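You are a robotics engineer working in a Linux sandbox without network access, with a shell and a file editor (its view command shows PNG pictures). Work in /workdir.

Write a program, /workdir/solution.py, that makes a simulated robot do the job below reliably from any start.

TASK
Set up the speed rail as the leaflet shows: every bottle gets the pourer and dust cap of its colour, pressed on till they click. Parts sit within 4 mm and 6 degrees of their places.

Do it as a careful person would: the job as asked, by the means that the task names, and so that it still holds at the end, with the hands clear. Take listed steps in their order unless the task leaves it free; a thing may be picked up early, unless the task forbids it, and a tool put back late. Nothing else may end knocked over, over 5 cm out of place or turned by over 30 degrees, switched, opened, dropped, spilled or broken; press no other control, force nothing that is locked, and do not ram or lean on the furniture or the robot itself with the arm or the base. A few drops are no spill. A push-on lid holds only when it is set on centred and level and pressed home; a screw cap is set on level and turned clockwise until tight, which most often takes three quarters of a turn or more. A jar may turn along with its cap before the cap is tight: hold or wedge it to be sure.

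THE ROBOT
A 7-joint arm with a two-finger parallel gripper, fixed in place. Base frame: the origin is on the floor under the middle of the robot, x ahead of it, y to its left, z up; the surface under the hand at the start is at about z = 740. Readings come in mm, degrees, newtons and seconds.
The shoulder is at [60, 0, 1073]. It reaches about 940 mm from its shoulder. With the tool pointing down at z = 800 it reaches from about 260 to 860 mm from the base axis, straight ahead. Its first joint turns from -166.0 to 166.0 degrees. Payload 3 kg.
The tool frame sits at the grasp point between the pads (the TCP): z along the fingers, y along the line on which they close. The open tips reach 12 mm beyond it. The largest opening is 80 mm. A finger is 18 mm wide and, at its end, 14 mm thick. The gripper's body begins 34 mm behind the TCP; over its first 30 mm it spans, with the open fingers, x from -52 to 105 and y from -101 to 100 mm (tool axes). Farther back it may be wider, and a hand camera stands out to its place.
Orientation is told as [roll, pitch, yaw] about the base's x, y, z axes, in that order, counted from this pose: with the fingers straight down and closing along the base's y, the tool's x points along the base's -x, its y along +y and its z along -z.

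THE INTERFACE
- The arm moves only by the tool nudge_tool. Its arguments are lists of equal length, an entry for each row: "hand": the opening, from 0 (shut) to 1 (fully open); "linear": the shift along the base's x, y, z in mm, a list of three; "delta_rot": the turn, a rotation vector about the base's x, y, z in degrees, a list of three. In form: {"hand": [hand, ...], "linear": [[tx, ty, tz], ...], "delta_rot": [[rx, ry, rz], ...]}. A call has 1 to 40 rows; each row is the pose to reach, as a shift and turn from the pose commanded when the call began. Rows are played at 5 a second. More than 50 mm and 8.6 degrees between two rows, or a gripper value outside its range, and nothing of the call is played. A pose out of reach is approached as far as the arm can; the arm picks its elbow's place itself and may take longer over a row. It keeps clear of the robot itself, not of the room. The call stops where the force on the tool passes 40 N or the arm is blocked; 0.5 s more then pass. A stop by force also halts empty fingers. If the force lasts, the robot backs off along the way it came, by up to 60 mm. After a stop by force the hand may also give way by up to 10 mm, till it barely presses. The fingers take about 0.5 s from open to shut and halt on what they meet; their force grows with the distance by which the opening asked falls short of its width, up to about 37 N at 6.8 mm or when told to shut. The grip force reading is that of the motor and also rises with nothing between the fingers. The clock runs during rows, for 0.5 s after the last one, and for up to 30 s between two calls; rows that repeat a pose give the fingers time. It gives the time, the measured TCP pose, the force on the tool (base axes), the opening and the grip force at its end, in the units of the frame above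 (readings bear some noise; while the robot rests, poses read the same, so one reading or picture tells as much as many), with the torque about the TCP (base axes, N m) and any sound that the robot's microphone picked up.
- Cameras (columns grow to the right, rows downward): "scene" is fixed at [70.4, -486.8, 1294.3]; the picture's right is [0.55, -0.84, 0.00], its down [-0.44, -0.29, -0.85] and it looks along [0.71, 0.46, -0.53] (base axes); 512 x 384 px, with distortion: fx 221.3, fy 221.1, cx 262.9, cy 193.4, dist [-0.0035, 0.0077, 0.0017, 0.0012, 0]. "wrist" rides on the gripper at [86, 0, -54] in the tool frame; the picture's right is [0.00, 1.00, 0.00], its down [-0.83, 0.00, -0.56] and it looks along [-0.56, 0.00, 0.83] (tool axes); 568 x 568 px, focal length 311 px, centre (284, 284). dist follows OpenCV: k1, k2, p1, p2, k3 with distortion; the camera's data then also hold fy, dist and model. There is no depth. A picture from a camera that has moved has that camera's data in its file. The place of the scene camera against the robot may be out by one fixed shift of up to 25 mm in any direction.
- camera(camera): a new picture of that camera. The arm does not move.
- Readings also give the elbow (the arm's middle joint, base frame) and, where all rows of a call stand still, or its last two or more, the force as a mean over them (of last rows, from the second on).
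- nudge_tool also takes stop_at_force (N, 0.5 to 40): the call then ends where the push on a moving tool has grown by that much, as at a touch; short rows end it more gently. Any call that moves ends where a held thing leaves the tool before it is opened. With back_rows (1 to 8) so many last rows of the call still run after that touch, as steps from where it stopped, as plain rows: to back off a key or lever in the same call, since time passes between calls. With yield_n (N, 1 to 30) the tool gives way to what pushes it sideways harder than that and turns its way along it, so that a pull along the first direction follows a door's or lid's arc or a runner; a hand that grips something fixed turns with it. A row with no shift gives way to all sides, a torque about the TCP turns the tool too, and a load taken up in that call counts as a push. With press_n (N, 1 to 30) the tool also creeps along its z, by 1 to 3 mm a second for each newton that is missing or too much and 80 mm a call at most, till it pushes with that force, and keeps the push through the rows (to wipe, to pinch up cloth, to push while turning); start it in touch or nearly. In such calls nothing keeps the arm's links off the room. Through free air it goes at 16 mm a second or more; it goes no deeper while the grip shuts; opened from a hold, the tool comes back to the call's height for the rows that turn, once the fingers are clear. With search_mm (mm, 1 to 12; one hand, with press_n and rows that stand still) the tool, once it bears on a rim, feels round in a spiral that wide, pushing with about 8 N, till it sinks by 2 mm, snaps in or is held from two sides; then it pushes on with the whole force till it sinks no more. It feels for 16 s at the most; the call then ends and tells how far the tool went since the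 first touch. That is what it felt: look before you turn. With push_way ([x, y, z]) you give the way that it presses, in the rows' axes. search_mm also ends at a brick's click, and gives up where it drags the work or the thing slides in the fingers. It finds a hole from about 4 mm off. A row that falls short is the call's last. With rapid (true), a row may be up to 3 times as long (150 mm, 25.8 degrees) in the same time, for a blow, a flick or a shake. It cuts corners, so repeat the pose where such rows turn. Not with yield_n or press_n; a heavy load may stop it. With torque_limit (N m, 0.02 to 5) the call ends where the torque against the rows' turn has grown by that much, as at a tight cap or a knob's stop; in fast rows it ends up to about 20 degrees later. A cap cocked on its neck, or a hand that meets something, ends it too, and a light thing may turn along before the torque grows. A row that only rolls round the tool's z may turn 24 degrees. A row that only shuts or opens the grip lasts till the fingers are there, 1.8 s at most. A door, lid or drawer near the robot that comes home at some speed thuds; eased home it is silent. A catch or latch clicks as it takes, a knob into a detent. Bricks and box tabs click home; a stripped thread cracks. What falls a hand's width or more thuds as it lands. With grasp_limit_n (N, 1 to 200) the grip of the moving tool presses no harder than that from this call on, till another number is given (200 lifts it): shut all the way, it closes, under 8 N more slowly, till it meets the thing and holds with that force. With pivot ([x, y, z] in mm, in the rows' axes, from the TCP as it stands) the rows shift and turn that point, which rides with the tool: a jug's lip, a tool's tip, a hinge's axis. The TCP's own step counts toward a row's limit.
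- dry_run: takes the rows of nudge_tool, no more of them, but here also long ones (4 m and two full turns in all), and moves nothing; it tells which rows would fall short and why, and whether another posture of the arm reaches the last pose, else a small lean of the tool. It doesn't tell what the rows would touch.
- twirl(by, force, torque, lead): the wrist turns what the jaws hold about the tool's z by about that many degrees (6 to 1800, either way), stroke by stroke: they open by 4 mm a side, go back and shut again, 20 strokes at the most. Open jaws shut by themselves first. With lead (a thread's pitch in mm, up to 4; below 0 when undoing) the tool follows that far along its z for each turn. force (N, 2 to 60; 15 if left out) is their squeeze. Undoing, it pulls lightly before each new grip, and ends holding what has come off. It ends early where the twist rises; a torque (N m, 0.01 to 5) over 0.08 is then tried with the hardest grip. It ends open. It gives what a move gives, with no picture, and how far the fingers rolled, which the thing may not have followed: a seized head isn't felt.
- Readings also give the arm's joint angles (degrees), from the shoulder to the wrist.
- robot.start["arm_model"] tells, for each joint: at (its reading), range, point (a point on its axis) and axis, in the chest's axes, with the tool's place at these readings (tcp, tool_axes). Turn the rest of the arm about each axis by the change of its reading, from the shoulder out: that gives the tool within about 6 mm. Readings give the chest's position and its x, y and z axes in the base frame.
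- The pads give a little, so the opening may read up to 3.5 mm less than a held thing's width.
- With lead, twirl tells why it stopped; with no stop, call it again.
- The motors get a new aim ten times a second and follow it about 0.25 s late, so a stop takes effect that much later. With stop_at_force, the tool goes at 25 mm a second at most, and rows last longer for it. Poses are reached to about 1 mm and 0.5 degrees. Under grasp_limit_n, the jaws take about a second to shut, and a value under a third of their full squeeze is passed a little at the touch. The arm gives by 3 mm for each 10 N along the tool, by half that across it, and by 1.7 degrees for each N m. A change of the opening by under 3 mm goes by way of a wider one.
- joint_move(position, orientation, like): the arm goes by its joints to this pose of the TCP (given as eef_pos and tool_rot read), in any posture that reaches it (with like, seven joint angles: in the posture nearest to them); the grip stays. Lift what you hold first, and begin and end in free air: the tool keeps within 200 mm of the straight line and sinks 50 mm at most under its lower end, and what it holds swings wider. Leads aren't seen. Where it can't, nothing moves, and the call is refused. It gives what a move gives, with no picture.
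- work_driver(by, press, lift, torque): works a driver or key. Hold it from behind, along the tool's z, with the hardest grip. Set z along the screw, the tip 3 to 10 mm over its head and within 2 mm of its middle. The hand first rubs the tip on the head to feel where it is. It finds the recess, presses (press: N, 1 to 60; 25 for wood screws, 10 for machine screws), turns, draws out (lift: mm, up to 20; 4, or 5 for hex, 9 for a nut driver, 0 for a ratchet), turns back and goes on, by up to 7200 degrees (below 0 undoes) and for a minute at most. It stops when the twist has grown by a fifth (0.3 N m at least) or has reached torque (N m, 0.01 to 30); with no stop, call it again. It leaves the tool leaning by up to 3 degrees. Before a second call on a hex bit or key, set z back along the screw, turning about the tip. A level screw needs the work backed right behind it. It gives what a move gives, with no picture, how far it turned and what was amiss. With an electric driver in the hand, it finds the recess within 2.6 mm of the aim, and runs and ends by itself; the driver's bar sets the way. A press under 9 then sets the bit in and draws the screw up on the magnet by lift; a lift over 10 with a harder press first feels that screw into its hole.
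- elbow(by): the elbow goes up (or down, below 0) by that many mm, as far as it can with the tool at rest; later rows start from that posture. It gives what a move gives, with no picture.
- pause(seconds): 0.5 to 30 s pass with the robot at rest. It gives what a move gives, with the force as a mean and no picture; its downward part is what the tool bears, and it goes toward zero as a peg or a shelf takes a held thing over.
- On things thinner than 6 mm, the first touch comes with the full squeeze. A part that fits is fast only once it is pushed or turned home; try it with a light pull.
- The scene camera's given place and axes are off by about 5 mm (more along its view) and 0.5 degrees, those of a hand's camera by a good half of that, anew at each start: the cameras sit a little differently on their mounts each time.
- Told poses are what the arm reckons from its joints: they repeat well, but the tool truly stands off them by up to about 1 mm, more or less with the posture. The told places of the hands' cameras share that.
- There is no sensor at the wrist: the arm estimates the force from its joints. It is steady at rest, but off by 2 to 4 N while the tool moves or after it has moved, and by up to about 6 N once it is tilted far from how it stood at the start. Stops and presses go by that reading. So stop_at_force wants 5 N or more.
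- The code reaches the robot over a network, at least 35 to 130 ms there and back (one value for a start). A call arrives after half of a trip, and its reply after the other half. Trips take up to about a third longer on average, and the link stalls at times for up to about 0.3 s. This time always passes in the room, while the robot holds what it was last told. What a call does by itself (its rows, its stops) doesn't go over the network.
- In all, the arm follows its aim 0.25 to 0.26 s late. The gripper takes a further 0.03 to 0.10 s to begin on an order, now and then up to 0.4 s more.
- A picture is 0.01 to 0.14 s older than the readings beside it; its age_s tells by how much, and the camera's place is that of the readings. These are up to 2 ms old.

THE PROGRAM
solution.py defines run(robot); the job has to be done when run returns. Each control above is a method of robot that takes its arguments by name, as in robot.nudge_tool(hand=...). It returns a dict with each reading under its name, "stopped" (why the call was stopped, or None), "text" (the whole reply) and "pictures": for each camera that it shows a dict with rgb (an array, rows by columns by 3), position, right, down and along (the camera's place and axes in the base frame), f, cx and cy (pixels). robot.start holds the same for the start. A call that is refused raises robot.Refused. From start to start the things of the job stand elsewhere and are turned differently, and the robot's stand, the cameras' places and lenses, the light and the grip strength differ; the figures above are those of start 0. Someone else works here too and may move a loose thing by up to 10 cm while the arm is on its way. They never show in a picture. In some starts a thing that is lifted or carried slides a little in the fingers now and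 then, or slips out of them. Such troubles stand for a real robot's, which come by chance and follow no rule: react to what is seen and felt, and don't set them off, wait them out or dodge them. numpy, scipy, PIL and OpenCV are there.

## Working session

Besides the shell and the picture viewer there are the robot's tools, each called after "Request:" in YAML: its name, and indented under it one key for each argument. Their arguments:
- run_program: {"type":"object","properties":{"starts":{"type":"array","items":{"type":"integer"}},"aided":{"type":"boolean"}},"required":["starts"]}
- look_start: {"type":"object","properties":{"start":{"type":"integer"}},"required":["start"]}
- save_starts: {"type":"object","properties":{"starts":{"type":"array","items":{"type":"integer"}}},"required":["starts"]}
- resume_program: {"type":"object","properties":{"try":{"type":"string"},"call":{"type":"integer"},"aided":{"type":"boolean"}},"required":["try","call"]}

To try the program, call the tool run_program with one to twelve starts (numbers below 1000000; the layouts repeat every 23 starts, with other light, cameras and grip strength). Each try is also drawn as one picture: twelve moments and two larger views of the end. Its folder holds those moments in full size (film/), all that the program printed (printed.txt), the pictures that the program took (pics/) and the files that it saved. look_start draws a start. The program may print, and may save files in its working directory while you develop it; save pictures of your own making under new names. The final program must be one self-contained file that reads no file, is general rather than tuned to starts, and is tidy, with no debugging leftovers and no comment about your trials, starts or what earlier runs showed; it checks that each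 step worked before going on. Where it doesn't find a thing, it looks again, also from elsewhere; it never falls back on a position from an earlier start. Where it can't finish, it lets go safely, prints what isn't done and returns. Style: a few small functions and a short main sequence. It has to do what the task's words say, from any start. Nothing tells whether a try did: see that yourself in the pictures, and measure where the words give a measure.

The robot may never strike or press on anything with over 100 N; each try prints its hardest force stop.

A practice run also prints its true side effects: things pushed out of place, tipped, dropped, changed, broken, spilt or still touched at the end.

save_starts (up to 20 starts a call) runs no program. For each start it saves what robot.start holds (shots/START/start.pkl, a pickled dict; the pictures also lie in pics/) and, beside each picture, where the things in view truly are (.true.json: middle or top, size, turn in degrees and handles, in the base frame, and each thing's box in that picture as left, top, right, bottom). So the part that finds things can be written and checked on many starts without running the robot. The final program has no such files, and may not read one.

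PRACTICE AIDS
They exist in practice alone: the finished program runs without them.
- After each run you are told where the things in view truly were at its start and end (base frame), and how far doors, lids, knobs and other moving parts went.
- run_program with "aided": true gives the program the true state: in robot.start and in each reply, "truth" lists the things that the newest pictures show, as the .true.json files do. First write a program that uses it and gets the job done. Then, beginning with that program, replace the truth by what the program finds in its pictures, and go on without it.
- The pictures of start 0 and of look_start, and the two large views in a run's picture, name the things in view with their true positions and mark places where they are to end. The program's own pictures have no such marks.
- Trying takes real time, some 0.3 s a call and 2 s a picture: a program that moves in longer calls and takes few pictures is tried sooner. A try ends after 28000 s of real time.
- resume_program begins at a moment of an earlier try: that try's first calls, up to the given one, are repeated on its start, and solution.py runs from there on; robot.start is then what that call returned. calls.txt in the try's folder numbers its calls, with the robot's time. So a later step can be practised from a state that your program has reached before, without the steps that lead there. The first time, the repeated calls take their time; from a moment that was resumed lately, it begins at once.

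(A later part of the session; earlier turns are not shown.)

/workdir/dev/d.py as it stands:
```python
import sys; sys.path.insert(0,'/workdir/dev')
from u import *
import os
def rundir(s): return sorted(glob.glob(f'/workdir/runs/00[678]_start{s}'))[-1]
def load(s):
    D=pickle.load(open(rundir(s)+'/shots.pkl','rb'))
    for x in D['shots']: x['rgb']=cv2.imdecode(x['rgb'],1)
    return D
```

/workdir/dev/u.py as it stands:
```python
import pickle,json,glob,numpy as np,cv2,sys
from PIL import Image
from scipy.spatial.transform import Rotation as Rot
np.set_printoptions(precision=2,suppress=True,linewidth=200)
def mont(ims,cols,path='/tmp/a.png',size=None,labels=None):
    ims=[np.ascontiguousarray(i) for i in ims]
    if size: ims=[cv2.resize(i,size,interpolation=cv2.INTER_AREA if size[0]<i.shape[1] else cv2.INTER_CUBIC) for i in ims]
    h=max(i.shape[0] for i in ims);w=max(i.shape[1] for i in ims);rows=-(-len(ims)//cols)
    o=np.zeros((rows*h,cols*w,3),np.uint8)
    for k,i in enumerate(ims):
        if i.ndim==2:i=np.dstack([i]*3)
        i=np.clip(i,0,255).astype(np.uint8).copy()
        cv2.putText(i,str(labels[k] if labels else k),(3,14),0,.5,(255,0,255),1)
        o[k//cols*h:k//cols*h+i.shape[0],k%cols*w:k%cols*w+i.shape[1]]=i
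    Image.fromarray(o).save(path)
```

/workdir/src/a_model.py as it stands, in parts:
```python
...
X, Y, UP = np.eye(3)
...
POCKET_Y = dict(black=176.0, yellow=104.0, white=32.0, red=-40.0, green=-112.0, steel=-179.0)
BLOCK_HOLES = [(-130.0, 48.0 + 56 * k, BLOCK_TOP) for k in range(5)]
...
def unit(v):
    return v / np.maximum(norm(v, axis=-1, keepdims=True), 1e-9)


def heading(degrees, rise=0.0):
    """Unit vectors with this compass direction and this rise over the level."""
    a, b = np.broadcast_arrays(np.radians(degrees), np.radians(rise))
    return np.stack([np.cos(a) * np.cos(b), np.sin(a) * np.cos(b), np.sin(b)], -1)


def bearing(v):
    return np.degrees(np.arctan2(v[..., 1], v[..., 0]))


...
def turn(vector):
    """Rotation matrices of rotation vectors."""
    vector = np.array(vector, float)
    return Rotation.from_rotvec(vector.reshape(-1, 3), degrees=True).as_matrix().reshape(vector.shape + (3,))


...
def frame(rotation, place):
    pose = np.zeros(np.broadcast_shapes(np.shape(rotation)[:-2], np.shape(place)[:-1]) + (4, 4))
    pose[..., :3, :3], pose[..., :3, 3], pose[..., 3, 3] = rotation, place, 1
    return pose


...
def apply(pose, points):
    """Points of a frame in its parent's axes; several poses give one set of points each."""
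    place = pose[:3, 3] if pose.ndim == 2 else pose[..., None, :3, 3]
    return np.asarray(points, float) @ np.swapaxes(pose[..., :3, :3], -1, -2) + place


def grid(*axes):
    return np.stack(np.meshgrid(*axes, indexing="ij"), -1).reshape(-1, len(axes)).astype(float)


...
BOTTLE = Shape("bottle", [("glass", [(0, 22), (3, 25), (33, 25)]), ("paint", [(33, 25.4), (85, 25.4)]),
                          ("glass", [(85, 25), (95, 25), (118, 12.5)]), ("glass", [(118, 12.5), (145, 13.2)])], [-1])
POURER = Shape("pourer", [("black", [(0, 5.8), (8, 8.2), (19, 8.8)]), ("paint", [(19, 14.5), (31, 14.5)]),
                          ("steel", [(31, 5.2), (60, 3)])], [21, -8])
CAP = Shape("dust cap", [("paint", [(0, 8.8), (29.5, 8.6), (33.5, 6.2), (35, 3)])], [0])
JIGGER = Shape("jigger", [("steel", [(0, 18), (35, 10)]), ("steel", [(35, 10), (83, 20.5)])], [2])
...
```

View /tmp/a.png

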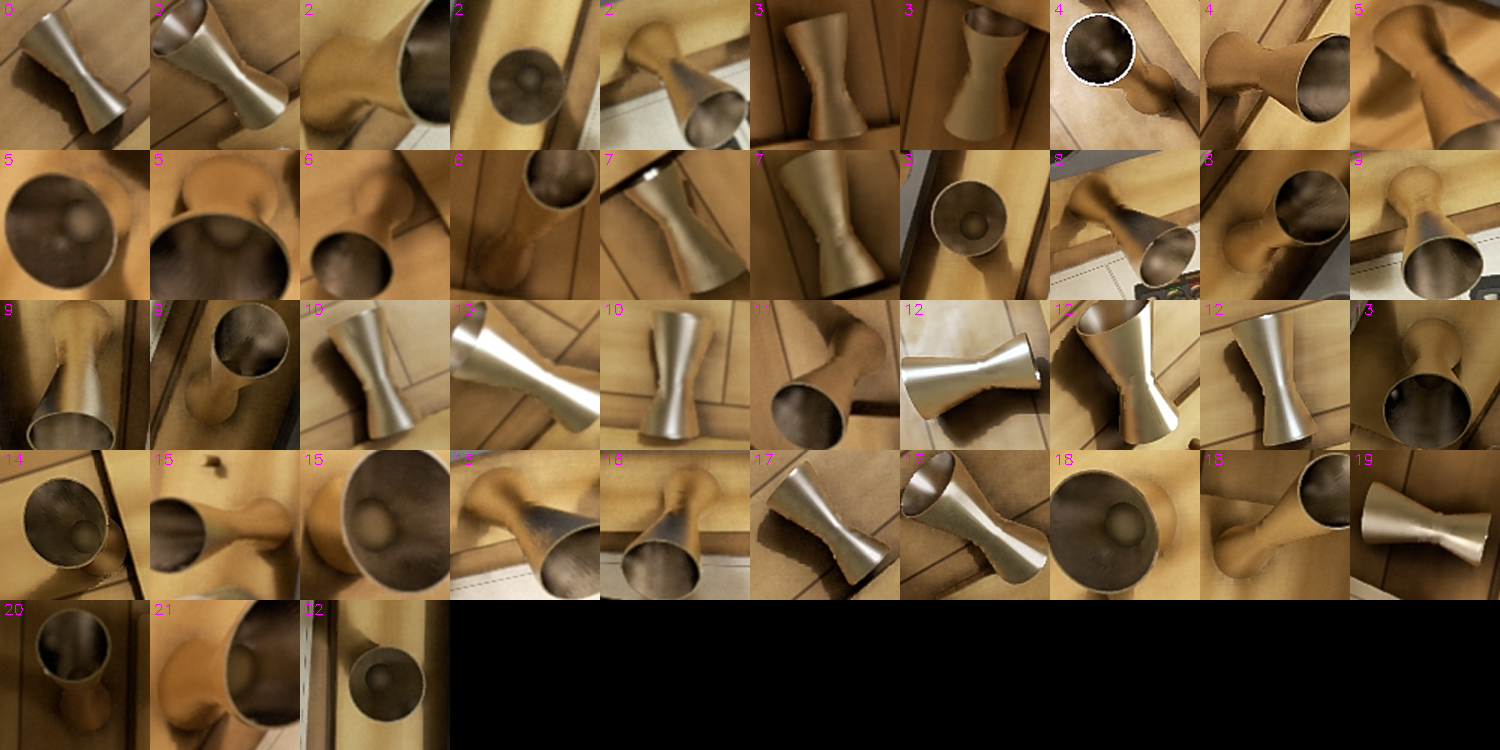

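```bash
cd /workdir/dev && cat > cal1.py <<'EOF'
from d import *
exec(open('/workdir/src/a_model.py').read()); exec(open('/workdir/src/b_arm.py').read())
TAG=dict(green=(60,130,40),red=(200,40,35),white=(225,215,200),yellow=(225,185,40))
MARKS=[((-34,POCKET_Y[c]-1,782),c) for c in TAG]+[(h,'hole') for h in BLOCK_HOLES]
def told(x): return frame(Rotation.from_matrix(np.c_[x['right'],x['down'],x['along']]).as_matrix(),x['position'])
def project(P,pts,f=310.9):
    q=apply(inv(P),pts);return q[...,:2]/q[...,2:]*f+283.5
def template(c):
    if c=='hole':
        g=grid(np.arange(-13,13.1,.5),np.arange(-13,13.1,.5)).reshape(53,53,2);m=np.clip(9.25-norm(g,axis=2)+.5,0,1);a,b=(30,20,10),(200,150,90)
    else:
        g=grid(np.arange(-7.5,7.6,.5),np.arange(-30,30.1,.5)).reshape(31,121,2);m=np.clip(5.5-abs(g[...,0]),0,1)*np.clip(24.5-abs(g[...,1]),0,1);a,b=TAG[c],(85,80,78)
    return (m[...,None]*a+(1-m[...,None])*b).astype(np.float32)
def measure(x,B,C):
    out=[]
    P=told(x)@C
    for k,(p,c) in enumerate(MARKS):
        T=template(c);h,w=T.shape[0]+60,T.shape[1]+60
        pts=grid((np.arange(h)-h//2)/2,(np.arange(w)-w//2)/2,[0])+p
        uv=project(P,apply(B,pts)).reshape(h,w,2).astype(np.float32)
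        cu,cv_=uv[h//2,w//2]
        if not(25<cu<543 and 25<cv_<470) or (cv_>335 and abs(cu-284)>70):continue
        r=cv2.matchTemplate(cv2.remap(x['rgb'],uv,None,cv2.INTER_LINEAR).astype(np.float32),T,cv2.TM_CCOEFF_NORMED)
        i,j=np.unravel_index(r.argmax(),r.shape)
        if not(0<i<60 and 0<j<60):continue
        di=(r[i-1,j]-r[i+1,j])/2/(r[i-1,j]-2*r[i,j]+r[i+1,j]);dj=(r[i,j-1]-r[i,j+1])/2/(r[i,j-1]-2*r[i,j]+r[i,j+1])
        out.append((k,r.max(),project(P,apply(B,np.add(p,((i+di-30)/2,(j+dj-30)/2,0))))))
    return out
if __name__=='__main__':
  ALL={}
  for s in range(23):
    D=load(s);B=D['bench'];obs=[]
    for x in D['shots']:
        if x['cam']=='wrist':
            obs+=[(told(x),k,q,uv,x['tag']) for k,q,uv in measure(x,B,np.eye(4))]
    ALL[s]=(B,obs)
    print(s,len(obs),np.percentile([o[2] for o in obs],[5,10,25,50,75]),D['shots'][3]['f'])
  pickle.dump(ALL,open('marks.pkl','wb'))
EOF
python cal1.py && cat > cal2.py <<'EOF'
from cal1 import *
ALL=pickle.load(open('marks.pkl','rb'))
M0=np.array([m[0] for m in MARKS],float)
def solve(B,obs,M,freez=0,freef=0,freem=0):
    Pi=inv(np.array([o[0] for o in obs]));k=np.array([o[1] for o in obs]);uv=np.array([o[3] for o in obs])
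    def res(p):
        C=frame(turn(p[3:6]),p[:3]);Bn=B@frame(turn(p[8]*UP),(p[6],p[7],p[9]*freez))
        Mn=M+p[11:].reshape(-1,3) if freem else M
        w=apply(Bn,Mn)[k];q=apply(inv(C)@Pi,w[:,None])[:,0]
        return np.r_[(q[:,:2]/q[:,2:]*(310.9+p[10]*freef)+283.5-uv).ravel(),p[9:]*.01]
    r=least_squares(res,np.zeros(11+27*freem),loss='soft_l1',f_scale=.3)
    p=r.x;Bn=B@frame(turn(p[8]*UP),(p[6],p[7],p[9]*freez))
    return p,Bn,np.median(abs(r.fun))
if __name__=='__main__':
  R=[]
  for s,(B,obs) in ALL.items():
    obs=[o for o in obs if o[2]>.85]
    p,Bn,e=solve(B,obs,M0,1,1,1)
    W=apply(Bn,M0+p[11:].reshape(-1,3))
    print(s,p[:6],p[10].round(2),Bn[:3,3],bearing(Bn[:3,0]).round(2),e.round(2))
    R.append(p[11:].reshape(-1,3))
  print(np.mean(R,0)+M0,np.std(R,0))
EOF
python cal2.py
```

```text
0 151 [0.79 0.86 0.91 0.95 0.96] 310.9
1 138 [0.65 0.8  0.9  0.94 0.95] 310.9
2 159 [0.69 0.84 0.9  0.93 0.95] 310.9
3 178 [0.86 0.88 0.93 0.95 0.96] 310.9
4 149 [0.81 0.86 0.92 0.95 0.96] 310.9
5 170 [0.76 0.86 0.9  0.94 0.95] 310.9
6 153 [0.82 0.86 0.9  0.94 0.95] 310.9
7 150 [0.82 0.86 0.92 0.94 0.95] 310.9
8 150 [0.87 0.88 0.93 0.95 0.96] 310.9
9 123 [0.64 0.8  0.9  0.94 0.95] 310.9
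10 146 [0.79 0.85 0.91 0.94 0.95] 310.9
11 149 [0.78 0.85 0.92 0.94 0.96] 310.9
12 146 [0.61 0.73 0.87 0.92 0.94] 310.9
13 153 [0.76 0.86 0.92 0.95 0.96] 310.9
14 168 [0.76 0.85 0.91 0.95 0.96] 310.9
15 171 [0.68 0.84 0.91 0.94 0.95] 310.9
16 149 [0.78 0.86 0.91 0.94 0.95] 310.9
17 130 [0.87 0.9  0.93 0.95 0.96] 310.9
18 155 [0.59 0.81 0.9  0.94 0.95] 310.9
19 158 [0.58 0.71 0.9  0.95 0.96] 310.9
20 150 [0.75 0.84 0.91 0.94 0.95] 310.9
21 152 [0.76 0.87 0.91 0.94 0.96] 310.9
22 151 [0.79 0.87 0.92 0.95 0.96] 310.9
0 [ 0.9   3.91 -6.86  0.1  -0.23 -0.32] 0.01 [659.31 -18.9    0.04] 0.09 0.13
1 [ 0.76 -1.49  6.81  0.1   0.09  0.04] 0.56 [660.11 -21.05  -0.18] -0.06 0.1
2 [-2.41 -1.06  4.69 -0.12  0.13  0.01] 0.25 [660.02  79.96  -0.41] 0.03 0.12
3 [-1.54 -1.34 -6.68 -0.23 -0.19 -0.13] 0.11 [659.25 -19.46  -0.24] 0.02 0.12
4 [ 1.42  3.53 -3.63 -0.06 -0.04 -0.04] 0.25 [ 659.43 -219.82   -0.59] 0.1 0.19
5 [-1.81  1.38  4.3   0.11 -0.04 -0.04] -0.54 [661.48  81.08   0.15] 0.06 0.2
6 [ 1.15 -1.73  2.46 -0.1   0.12 -0.31] 0.2 [551.92 452.22  -0.17] 44.95 0.13
7 [-0.95 -0.16  1.92 -0.13 -0.18  0.03] -0.1 [ 659.5  -170.22   -0.21] 0.02 0.11
8 [ 0.58 -1.24  0.17 -0.18  0.09 -0.09] 0.01 [658.76  80.98  -0.8 ] 0.09 0.13
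9 [-0.63  2.61  1.07  0.2   0.07 -0.18] -0.42 [622.32 382.04   0.58] 45.01 0.09
10 [-1.56  2.4  -1.56  0.    0.17  0.1 ] 0.18 [587.57 417.3   -0.06] 45.0 0.13
11 [-3.64 -2.82 -0.03 -0.32 -0.14 -0.19] 0.8 [ 659.88 -119.6    -0.48] 0.06 0.14
12 [ 0.25 -2.08  5.59 -0.12 -0.19  0.06] 1.28 [586.79 488.87   0.2 ] 45.05 0.19
13 [-2.32  0.75  0.82  0.04 -0.04  0.1 ] 0.16 [659.54 -19.96  -0.38] 0.07 0.13
14 [-2.79 -0.28 -6.32  0.44 -0.04 -0.02] 0.1 [660.33 179.99  -0.36] 0.03 0.11
15 [ 0.3  -0.24  2.5   0.05  0.06  0.16] 0.48 [660.57 -19.48  -0.13] 0.05 0.16
16 [-1.12  1.86  3.18  0.17 -0.33  0.05] -0.14 [657.98 416.99  -0.56] 44.95 0.11
17 [-0.63 -1.41  2.67 -0.24 -0.02 -0.19] -0.37 [709.65 -18.5   -1.56] 0.07 0.12
18 [ 0.18 -1.23  2.81  0.04 -0.15  0.2 ] 0.03 [550.67 452.99  -0.35] 45.02 0.12
19 [-1.39  0.09 -1.72  0.04  0.18  0.07] 0.57 [515.83 486.67  -0.3 ] 44.99 0.13
20 [-2.42 -3.1   2.95  0.05 -0.01 -0.12] 0.69 [ 659.56 -119.36   -0.22] 0.08 0.1
21 [-0.28  0.24  2.64  0.12 -0.18  0.01] -0.06 [660.69 -19.74   0.16] 0.05 0.13
22 [-1.26 -0.89 -1.4  -0.07 -0.14 -0.03] 0.07 [ 660.14 -119.1     0.02] 0.03 0.1
[[ -33.92 -113.27  781.82]
 [ -33.97  -41.18  781.98]
 [ -33.99   30.92  782.08]
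 [ -33.92  102.86  782.  ]
 [-129.94   48.19  774.02]
 [-129.97  104.17  774.  ]
 [-130.03  160.12  773.97]
 [-130.1   216.12  773.93]
 [-130.16  272.09  773.97]] [[0.08 0.16 0.19]
 [0.07 0.11 0.16]
 [0.06 0.07 0.23]
 [0.09 0.09 0.12]
 [0.07 0.06 0.12]
 [0.05 0.06 0.09]
 [0.06 0.08 0.07]
 [0.06 0.11 0.1 ]
 [0.08 0.12 0.09]]
```

```bash
cd /workdir/dev && cat > cal3.py <<'EOF'
from cal2 import *
M=M0.copy()
CAL={}
for s,(B,obs) in ALL.items():
    obs=[o for o in obs if o[2]>.85]
    p,Bn,e=solve(B,obs,M)
    p2,Bn2,e2=solve(B,[o for o in obs if o[4] in('over','cal')],M)
    p3,Bn3,e3=solve(B,[o for o in obs if o[4] in('over','survey')],M)
    print(s,p[:6],e.round(2),(p2-p)[:9],(p3-p)[:9])
    CAL[s]=(frame(turn(p[3:6]),p[:3]),Bn)
pickle.dump(CAL,open('cal.pkl','wb'))
acc=[]
pts=grid(np.arange(-50,50,.33),np.arange(-225,225,.33),[782]);h=len(np.arange(-50,50,.33))
for s in (1,2,7,9,14,20):
    D=load(s);C,B=CAL[s]
    for x in D['shots']:
        if x['cam']!='wrist':continue
        uv=project(told(x)@C,apply(B,pts)).reshape(h,-1,2).astype(np.float32)
        ok=(uv>0).all(2)&(uv[...,0]<567)&(uv[...,1]<350)
        if ok.mean()>.5 and len(acc)<60:
            im=cv2.remap(x['rgb'],uv,None,cv2.INTER_CUBIC).astype(np.float16);im[~ok]=np.nan;acc.append(im)
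im=np.nanmean(np.array(acc,np.float32),0);im=np.clip(im*1.6,0,255).astype(np.uint8)
im2=im.copy()
for v,r in [(175,27.5),(103,27.5),(31,27.5),(-41,27.5),(-113,27.5),(-180,19.75)]:
    for a in range(0,360,6):
        q=(np.array([3,v])+r*heading(a)[:2]+(50,225))/.33;im2[int(round(q[0])),int(round(q[1]))]=(0,255,255)
mont([im,im2],1)
EOF
python cal3.py
```

```text
0 [ 0.86  3.88 -6.78  0.1  -0.22 -0.32] 0.19 [ 0.17  0.01  0.07 -0.01 -0.03  0.01 -0.02 -0.13 -0.06] [-0.17 -0.54 -0.3  -0.09  0.03  0.01 -0.09  0.1  -0.01]
1 [ 0.72 -1.38  7.13  0.11  0.1   0.05] 0.15 [ 0.64  0.26  0.24  0.03 -0.08  0.01  0.07  0.02 -0.01] [ 0.23  0.03  0.12 -0.   -0.05 -0.01 -0.   -0.2  -0.02]
2 [-2.49 -0.71  4.52 -0.09  0.14  0.02] 0.18 [-0.25 -0.73 -0.05 -0.11  0.04 -0.07 -0.15  0.09  0.07] [-0.23 -0.22  0.07 -0.03  0.01 -0.   -0.05 -0.16 -0.  ]
3 [-1.57 -1.28 -6.75 -0.24 -0.19 -0.12] 0.17 [-0.24  0.2   0.12  0.03  0.04 -0.02 -0.16 -0.03 -0.  ] [-0.39 -0.1  -0.17 -0.01  0.04 -0.   -0.18 -0.1   0.01]
4 [ 1.47  3.92 -4.01 -0.03 -0.04 -0.03] 0.27 [-0.39  0.06  0.38  0.01  0.04 -0.03 -0.22  0.04  0.04] [-0.15  0.75  0.31  0.08 -0.04 -0.03 -0.01 -0.55  0.01]
5 [-1.93  1.23  4.06  0.11 -0.02 -0.04] 0.26 [ 0.01  0.93  0.48  0.09  0.02 -0.01  0.52  0.02  0.01] [-0.4   0.35 -0.03  0.05  0.06  0.02  0.05 -0.08 -0.01]
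6 [ 1.21 -1.67  2.43 -0.1   0.11 -0.31] 0.19 [-0.23  0.15  0.41  0.03  0.04  0.04 -0.09 -0.18 -0.04] [-0.55  0.38  0.13  0.07  0.05  0.04 -0.26 -0.28 -0.02]
7 [-1.06 -0.05  1.73 -0.13 -0.17  0.03] 0.18 [ 0.59  0.06  0.16  0.01 -0.09  0.02 -0.08 -0.2  -0.05] [ 0.3   0.06  0.08  0.01 -0.04  0.02 -0.14  0.08 -0.02]
8 [ 0.49 -0.61 -0.48 -0.13  0.11 -0.09] 0.27 [ 0.09 -0.25  0.15 -0.06 -0.02  0.07 -0.12 -0.32 -0.05] [ 0.11 -0.09 -0.02 -0.05 -0.04  0.03  0.19 -0.16 -0.04]
9 [-0.55  2.17  1.33  0.18  0.04 -0.17] 0.22 [-0.74  0.26  0.56  0.02  0.14 -0.07  0.25  0.3   0.09] [-0.43  0.21 -0.09  0.05  0.05  0.02 -0.16 -0.05  0.02]
10 [-1.58  2.28 -1.42 -0.02  0.16  0.1 ] 0.18 [-0.04 -0.04  0.28 -0.   -0.01 -0.07 -0.02 -0.08  0.07] [ 0.    0.38  0.07  0.06 -0.03  0.01  0.11 -0.12  0.05]
11 [-3.6  -2.61  0.09 -0.32 -0.15 -0.17] 0.22 [-0.19 -0.5   0.16 -0.07  0.05 -0.   -0.31  0.1  -0.06] [-0.26 -0.37  0.19 -0.05  0.04  0.01 -0.01  0.07 -0.  ]
12 [ 0.29 -2.23  6.72 -0.12 -0.2   0.05] 0.29 [-0.49 -0.37  0.9  -0.09  0.06 -0.13  0.16  0.01  0.1 ] [-0.69 -0.56  0.29 -0.07 -0.02  0.09  0.01 -1.15 -0.19]
13 [-2.32  0.92  0.63  0.04 -0.05  0.12] 0.19 [-0.45 -0.52  0.02 -0.05  0.05  0.01 -0.24 -0.05  0.04] [ 0.01  0.17  0.1   0.01 -0.02 -0.    0.07 -0.21 -0.01]
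14 [-2.89 -0.05 -6.58  0.45 -0.02 -0.01] 0.17 [-0.05  0.28  0.25  0.03 -0.   -0.   -0.1  -0.22 -0.02] [-0.12  0.28  0.03  0.03 -0.01  0.03  0.04 -0.28 -0.04]
15 [ 0.27 -0.28  2.73  0.04  0.07  0.16] 0.21 [ 0.19 -0.55  0.43 -0.12 -0.01 -0.    0.3   0.05  0.02] [ 0.34  0.18  0.08 -0.03 -0.06  0.01  0.39 -0.15  0.02]
16 [-1.21  2.18  2.51  0.19 -0.32  0.04] 0.2 [-0.6  -0.65  0.61 -0.12  0.06  0.03  0.03 -0.39 -0.  ] [-0.19 -0.34 -0.02 -0.09 -0.01  0.03  0.03 -0.43 -0.06]
17 [-0.69 -0.56  1.03 -0.2   0.01 -0.22] 0.28 [-0.12  0.14  0.15  0.03 -0.    0.01 -0.12 -0.29 -0.  ] [-0.33 -0.22  0.16 -0.07  0.04 -0.02  0.23  0.01 -0.  ]
18 [ 0.17 -1.13  2.55  0.04 -0.15  0.2 ] 0.15 [-0.03  0.04  0.16 -0.   -0.02  0.01  0.08 -0.16 -0.01] [ 0.12  0.15 -0.01  0.01 -0.01  0.01  0.04  0.04 -0.01]
19 [-1.43  0.2  -1.56  0.04  0.18  0.06] 0.17 [-0.12  0.09  0.31  0.03  0.01 -0.   -0.17 -0.14  0.01] [-0.18 -0.05  0.17  0.    0.    0.   -0.16 -0.16 -0.01]
20 [-2.48 -3.05  3.25  0.05 -0.01 -0.11] 0.19 [ 0.43  0.27  0.27  0.04 -0.08 -0.06  0.04 -0.07  0.03] [ 0.22 -0.    0.22  0.02 -0.05 -0.02 -0.06 -0.07  0.02]
21 [-0.3   0.06  2.78  0.11 -0.17  0.  ] 0.18 [-0.2  -0.11  0.31 -0.02  0.04  0.02 -0.06 -0.05 -0.05] [-0.1  -0.3  -0.26 -0.07  0.03  0.01  0.16  0.1   0.01]
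22 [-1.22 -0.97 -1.3  -0.08 -0.15 -0.03] 0.16 [ 0.36  0.48  0.25  0.06 -0.04  0.01 -0.03  0.01 -0.05] [-0.12 -0.29  0.02 -0.04  0.02  0.   -0.01  0.1   0.01]
```

View /tmp/a.png

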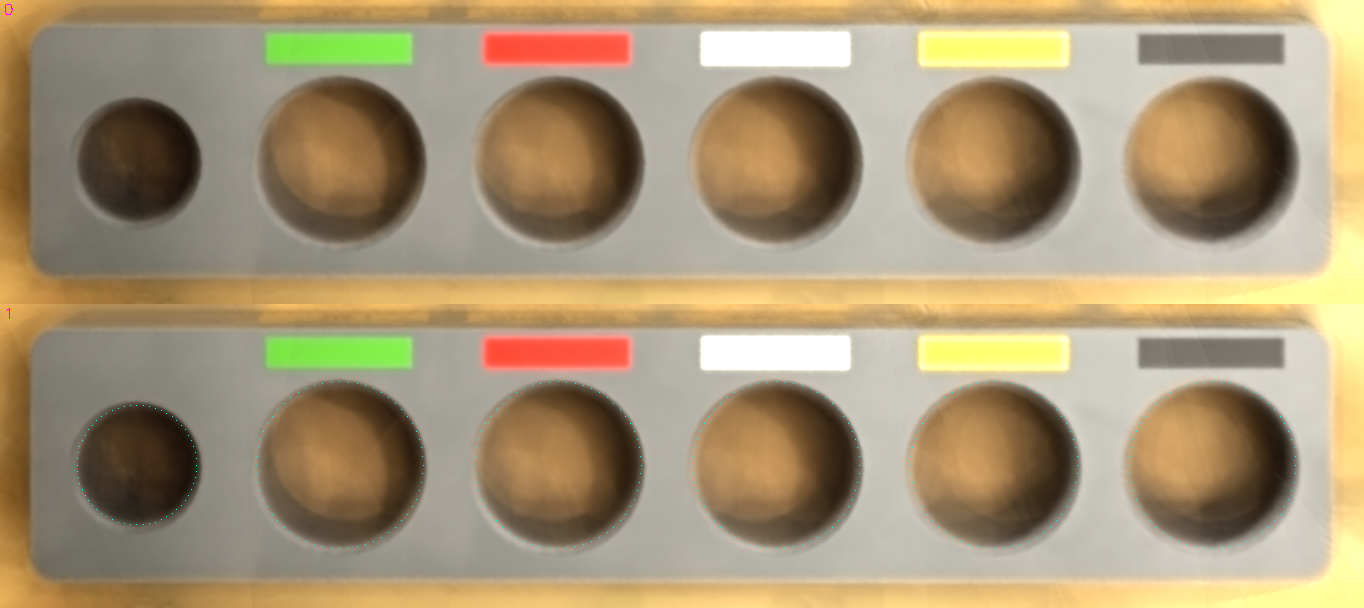

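```bash
cd /workdir/dev && cat > col1.py <<'EOF'
from cal1 import *
CAL=pickle.load(open('cal.pkl','rb'))
NAME=dict(rum='black',pineapple='yellow',syrup='white',bitter='red',lime='green')
def ident(n):
    if 'jigger' in n: return JIGGER,'steel'
    if n.endswith('bottle'): return BOTTLE,NAME[n.split()[1]]
    if 'pourer' in n: return POURER,n.split()[0]
    if 'cap' in n: return CAP,n.split()[0]
    return None,None
if __name__=='__main__':
  R=[];rng=np.random.default_rng(0)
  for s in range(23):
    D=load(s);C,B=CAL[s];wt=[];wd=[]
    for x in D['shots']:
        if x['cam']!='wrist':continue
        P=told(x)@C;im=cv2.GaussianBlur(x['rgb'],(0,0),.7)
        hsv=cv2.cvtColor(im[:350],cv2.COLOR_RGB2HSV);m=(hsv[...,0]>8)&(hsv[...,0]<24)&(hsv[...,1]>90)
        wood=np.median(im[:350][m],0);wd.append(wood)
        def get(pts):
            uv=project(P,pts).round().astype(int);ok=(uv>=0).all(1)&(uv[:,0]<568)&(uv[:,1]<350);return im[uv[ok,1],uv[ok,0]]
        wt+=list(get(apply(B,[(-34,31,782)])))
        for c in get(apply(B,np.c_[rng.uniform(-300,130,10),rng.uniform(-450,450,10),np.full(10,745)])): R.append((s,'bg','bg',c,wood))
        for t in x['truth']:
            sh,c=ident(t['name'])
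            if sh is None or t['name']!=x['tag']:continue
            cen=np.array(t['centre'])
            if t['tilt']<5:
                foot=cen-UP*sh.length/2;e=unit((P[:3,3]-foot)*(1,1,0))
                pts={'bottle':foot+UP*55+e*25,'pourer':foot+UP*29+e*11,'dust cap':foot+UP*20,'jigger':foot+UP*83}[sh.name]
            elif sh is POURER: continue
            else: pts=cen
            for v in get(pts+rng.uniform(-1,1,(12,3))*dict(bottle=6,pourer=2,jigger=6).get(sh.name,4)): R.append((s,sh.name+('L' if t['tilt']>5 and sh is JIGGER else ''),c,v,wood))
    print(s,np.median(wt,0),np.median(wd,0),np.percentile(np.array(wd)[:,0],[5,95]))
  pickle.dump(R,open('col.pkl','wb'))
EOF
python col1.py; cat > col2.py <<'EOF'
from d import *
R=pickle.load(open('col.pkl','rb'))
col=dict(bg=(170,130,100),black=(0,0,0),white=(0,120,255),red=(255,0,0),green=(0,170,0),yellow=(230,210,0),steel=(255,0,255))
ims=[np.full((700,700,3),255,np.uint8) for k in range(4)]
W={s:np.median([r[4] for r in R if r[0]==s],0) for s in range(23)}
for s,sh,c,v,w in sorted(R,key=lambda r:r[2]!='bg'):
    l=np.log(v+12.);lw=np.log(w+12.);lW=np.log(W[s]+12)
    a,b=l[0]-l[1],l[1]-l[2]
    d=l-lW
    for im,(x,y) in zip(ims,[((a+1)*250,(b+.3)*300),((d[0]-d[1]+1.3)*250,(d[1]-d[2]+.9)*300),((l[0]-l[2]+.5)*250,(l[1]-2.5)*220),((d[0]-d[2]+1.4)*250,(l[1]-lw[1]+2.2)*220)]):
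        cv2.circle(im,(int(x),int(y)),1,(0,200,200) if sh=='jiggerL' else col[c],-1)
mont(ims,2)
EOF
python col2.py
```

```text
0 [219. 216. 207.] [159. 125.  80.] [103.  188.2]
1 [255.  251.5 236.5] [198. 157.  97.] [113.8 226. ]
2 [244. 243. 228.] [182. 148.  89.] [117.8 207.4]
3 [230. 215. 196.] [179. 131.  74.] [ 94.  211.8]
4 [247. 238. 227.] [180. 136.  82.] [108.2 220.8]
5 [254. 240. 222.] [202. 152.  93.] [107. 229.]
6 [246.  229.5 213. ] [194. 149.  90.] [115.2 229. ]
7 [240.  231.5 216. ] [182. 141.  87.] [118.  216.8]
8 [237.  230.  214.5] [181. 143.  83.] [125. 214.]
9 [226.5 225.  212. ] [164. 132.  78.] [100.2 190.8]
10 [221.5 219.  211. ] [162. 129.  78.] [107.  193.2]
11 [234.5 227.5 219.5] [170. 132.  86.] [ 90.6 204.8]
12 [229. 232. 230.] [169. 137.  86.] [ 96.2 189. ]
13 [201.5 204.5 197. ] [145. 115.  68.] [ 83.  173.6]
14 [240. 241. 229.] [187. 151.  90.] [116.6 209.4]
15 [249.  240.5 227.5] [201. 157.  96.] [142.6 222.2]
16 [231. 220. 205.] [178. 142.  86.] [125.4 201.8]
17 [224.5 218.  207.5] [175. 139.  89.] [ 88.8 199.4]
18 [251. 247. 239.] [189. 150.  94.] [126.2 214.8]
19 [248.5 239.  225.5] [195. 155.  97.] [115.8 221.8]
20 [210. 207. 194.] [162. 128.  78.] [ 86.  186.8]
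21 [244. 226. 206.] [186. 135.  77.] [104.4 224.8]
22 [213. 216. 210.] [163. 130.  77.] [ 79.2 182.8]
```

View /tmp/a.png

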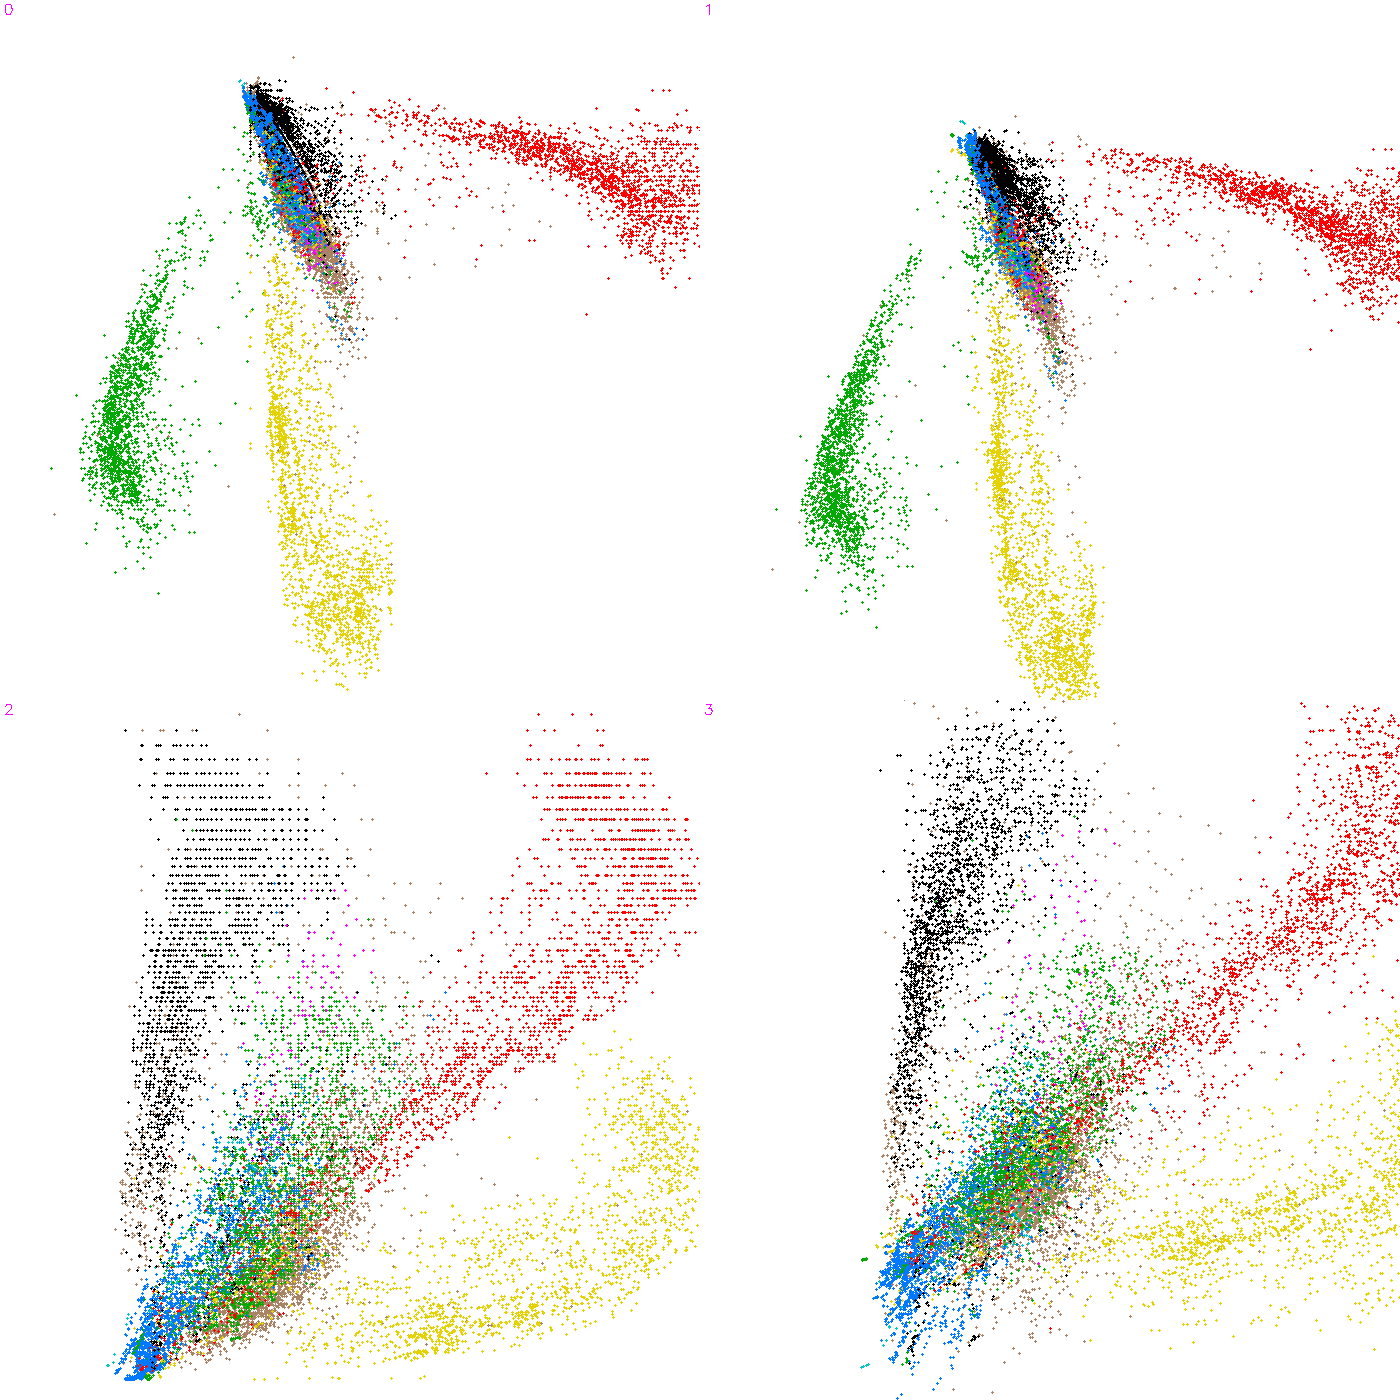

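```bash
cd /workdir/dev && cat > mos.py <<'EOF'
from col1 import *
us,vs=np.arange(520,-480,-2.),np.arange(800,-800,-2.)
pts=grid(us,vs,[740]);ims=[]
SS=list(map(int,sys.argv[1:]))
for s in SS:
    D=load(s);C,B=CAL[s];acc=[]
    for x in D['shots']:
        if x['cam']!='wrist':continue
        P=told(x)@C;W=apply(B,pts)
        uv=project(P,W).reshape(len(us),-1,2).astype(np.float32)
        ok=(uv>0).all(2)&(uv[...,0]<567)&((uv[...,1]<350)|(uv[...,1]<490)&(abs(uv[...,0]-284)<80))&(((W-P[:3,3])@P[:3,2]).reshape(len(us),-1)>0)
        im=cv2.remap(x['rgb'],uv,None,cv2.INTER_LINEAR).astype(np.float32)*ok[...,None];acc=np.dstack([im,ok])+(acc if len(acc) else 0)
    im=(acc[...,:3]/np.maximum(acc[...,3:],1)).astype(np.uint8)
    for i in np.where(us%100==0)[0]: im[i,::4]=(0,255,255);cv2.putText(im,str(int(us[i])),(0,i),0,.4,(0,255,255))
    for i in np.where(vs%100==0)[0]: im[::4,i]=(0,255,255);cv2.putText(im,str(int(vs[i])),(i,495),0,.4,(0,255,255))
    ims.append(im)
mont(ims,2,labels=SS)
EOF
python mos.py 1 5 9 13 14 17; python -c "
from col1 import *
A=[]
for s in range(23):
    D=pickle.load(open(rundir(s)+'/shots.pkl','rb'));B=CAL[s][1]
    for n,t in D['truth'].items(): A.append((ident(n)[0].name,apply(inv(B),t['centre'])))
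for k in ('bottle','pourer','dust cap','jigger'):
    a=np.array([p for n,p in A if n==k]);print(k,a.min(0),a.max(0))
"
```

```text
bottle [-278.99 -487.12  765.  ] [225.08 487.9  822.  ]
pourer [-229.83 -251.31  755.  ] [170.   429.98 780.  ]
dust cap [-225.4  -422.18  749.  ] [167.78 164.97 768.  ]
jigger [-225.81 -426.8   760.  ] [182.05  59.44 791.  ]
```

View /tmp/a.png

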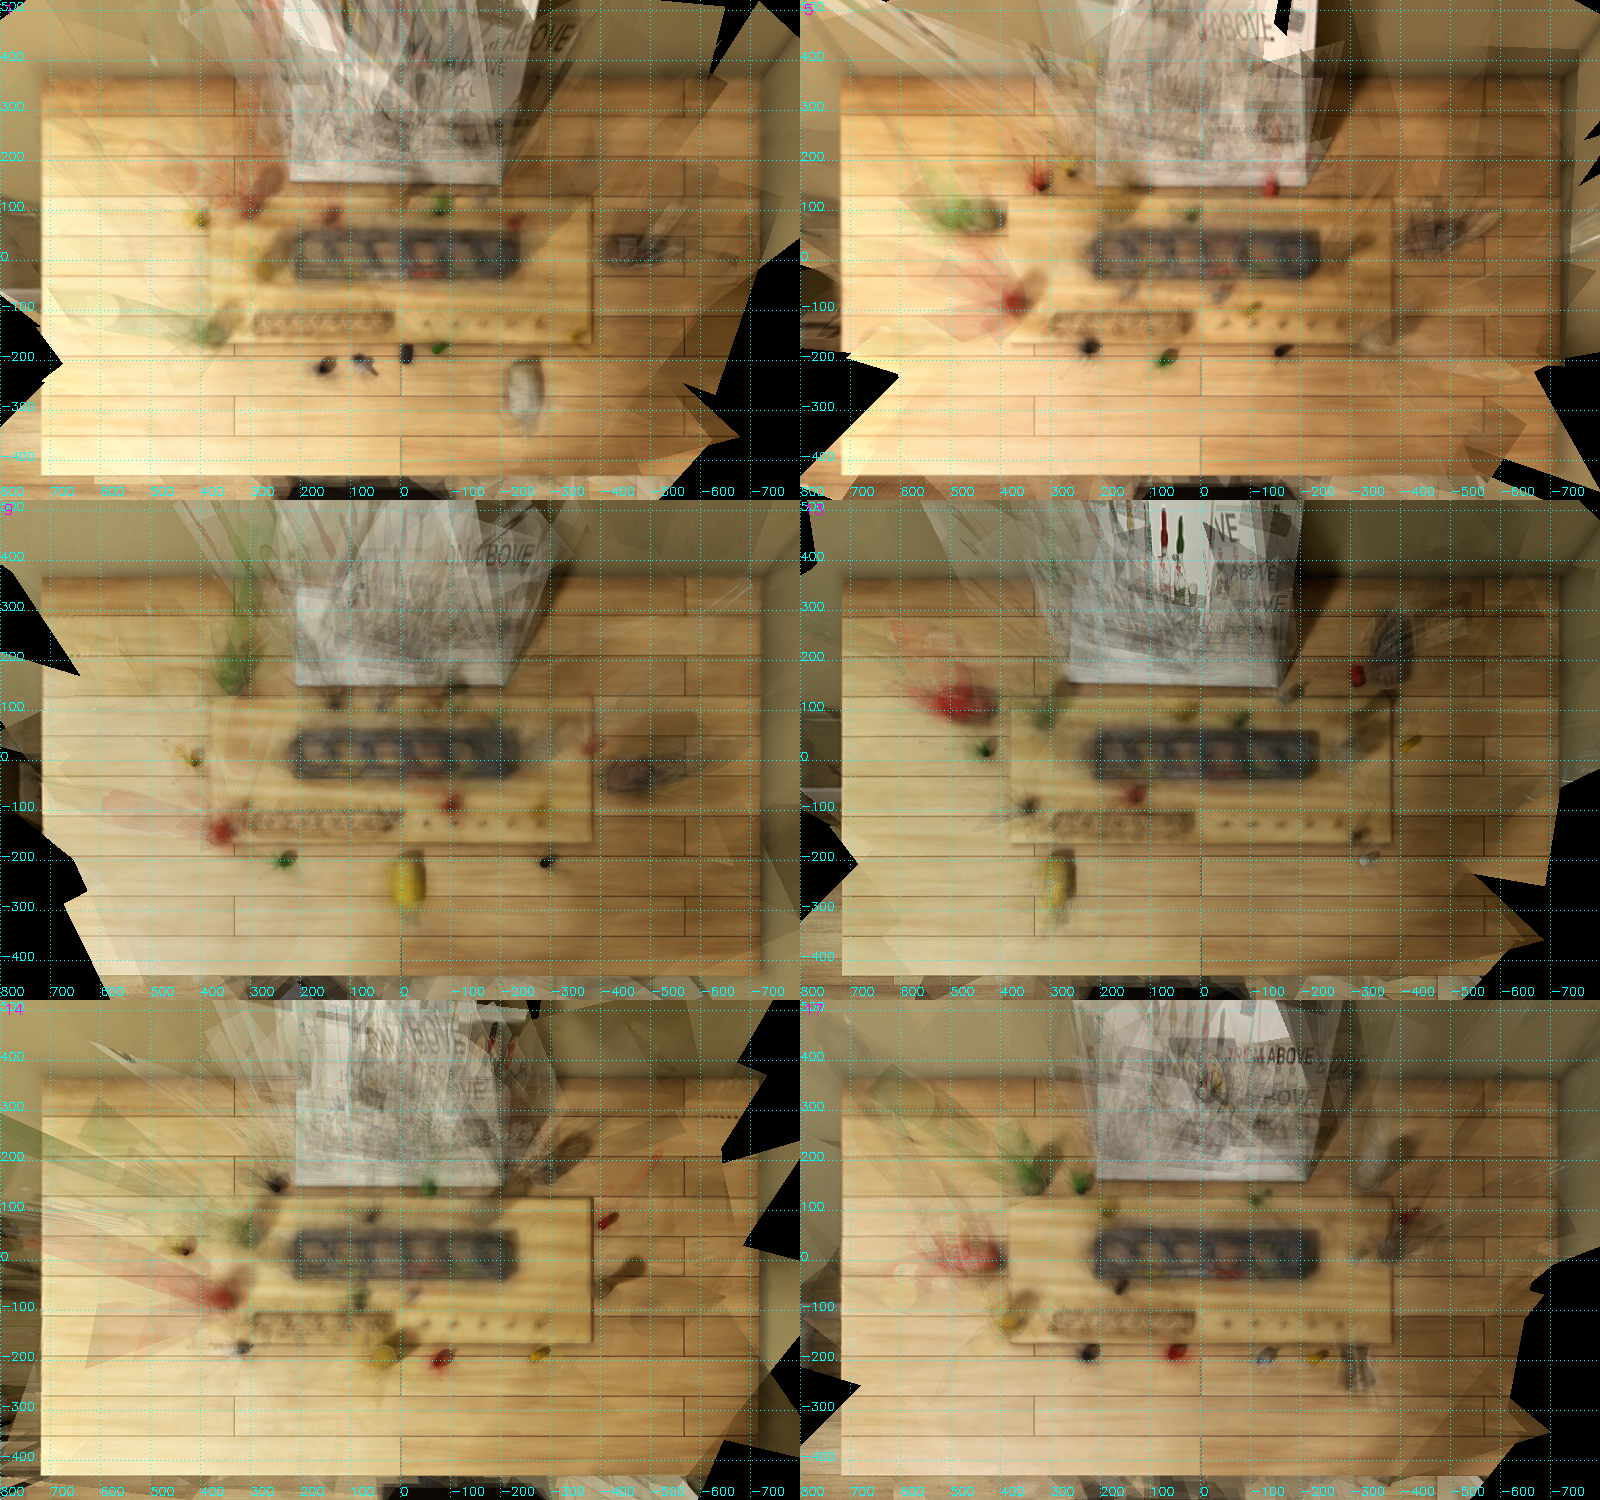

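```bash
cd /workdir
cd dev && cat > t1.py <<'EOF'
from col1 import *
def ramp(value, zero, one): return np.clip((value - zero) / (one - zero), 0, 1)
def tints(rgb):
    red, green, blue = cv2.split(np.log(cv2.GaussianBlur(rgb.astype(np.float32), (0, 0), 0.8) + 12))
    rosy, sunny = red - green, green - blue
    warmth=rosy+sunny
    pale = np.interp(green,(3,4,4.8,5.6),(.9,1.0,.8,.35)) - warmth
    plain=ramp(abs(rosy-.4*sunny),.25,.12)
    dark=ramp(warmth+.3*green,1.85,1.6)*ramp(green,5.2,4.9)
    return dict(red=ramp(rosy-.4*sunny,.3,.6),green=ramp(rosy-.3*sunny,-.15,-.35),yellow=ramp(sunny-1.5*rosy,.35,.65)*ramp(rosy,-.05,.03),
      black=dark*plain,white=ramp(pale,.05,.3)*plain*(1-dark)*ramp(green,4.2,4.6),steel=ramp(pale,-.1,.4)*plain)
if __name__=='__main__':
  ims=[]
  for s,k in [(3,3),(13,13),(5,15),(21,2)]:
    x=load(s)['shots'][k];T=tints(x['rgb'])
    ims+=[x['rgb'],np.dstack([T['red']+T['yellow'],T['green']+T['yellow'],T['black']])*255,T['white']*255,T['steel']*255]
  mont([i[:400] for i in ims],4,size=(470,331))
EOF
python t1.py
```

```text
(no output)
```

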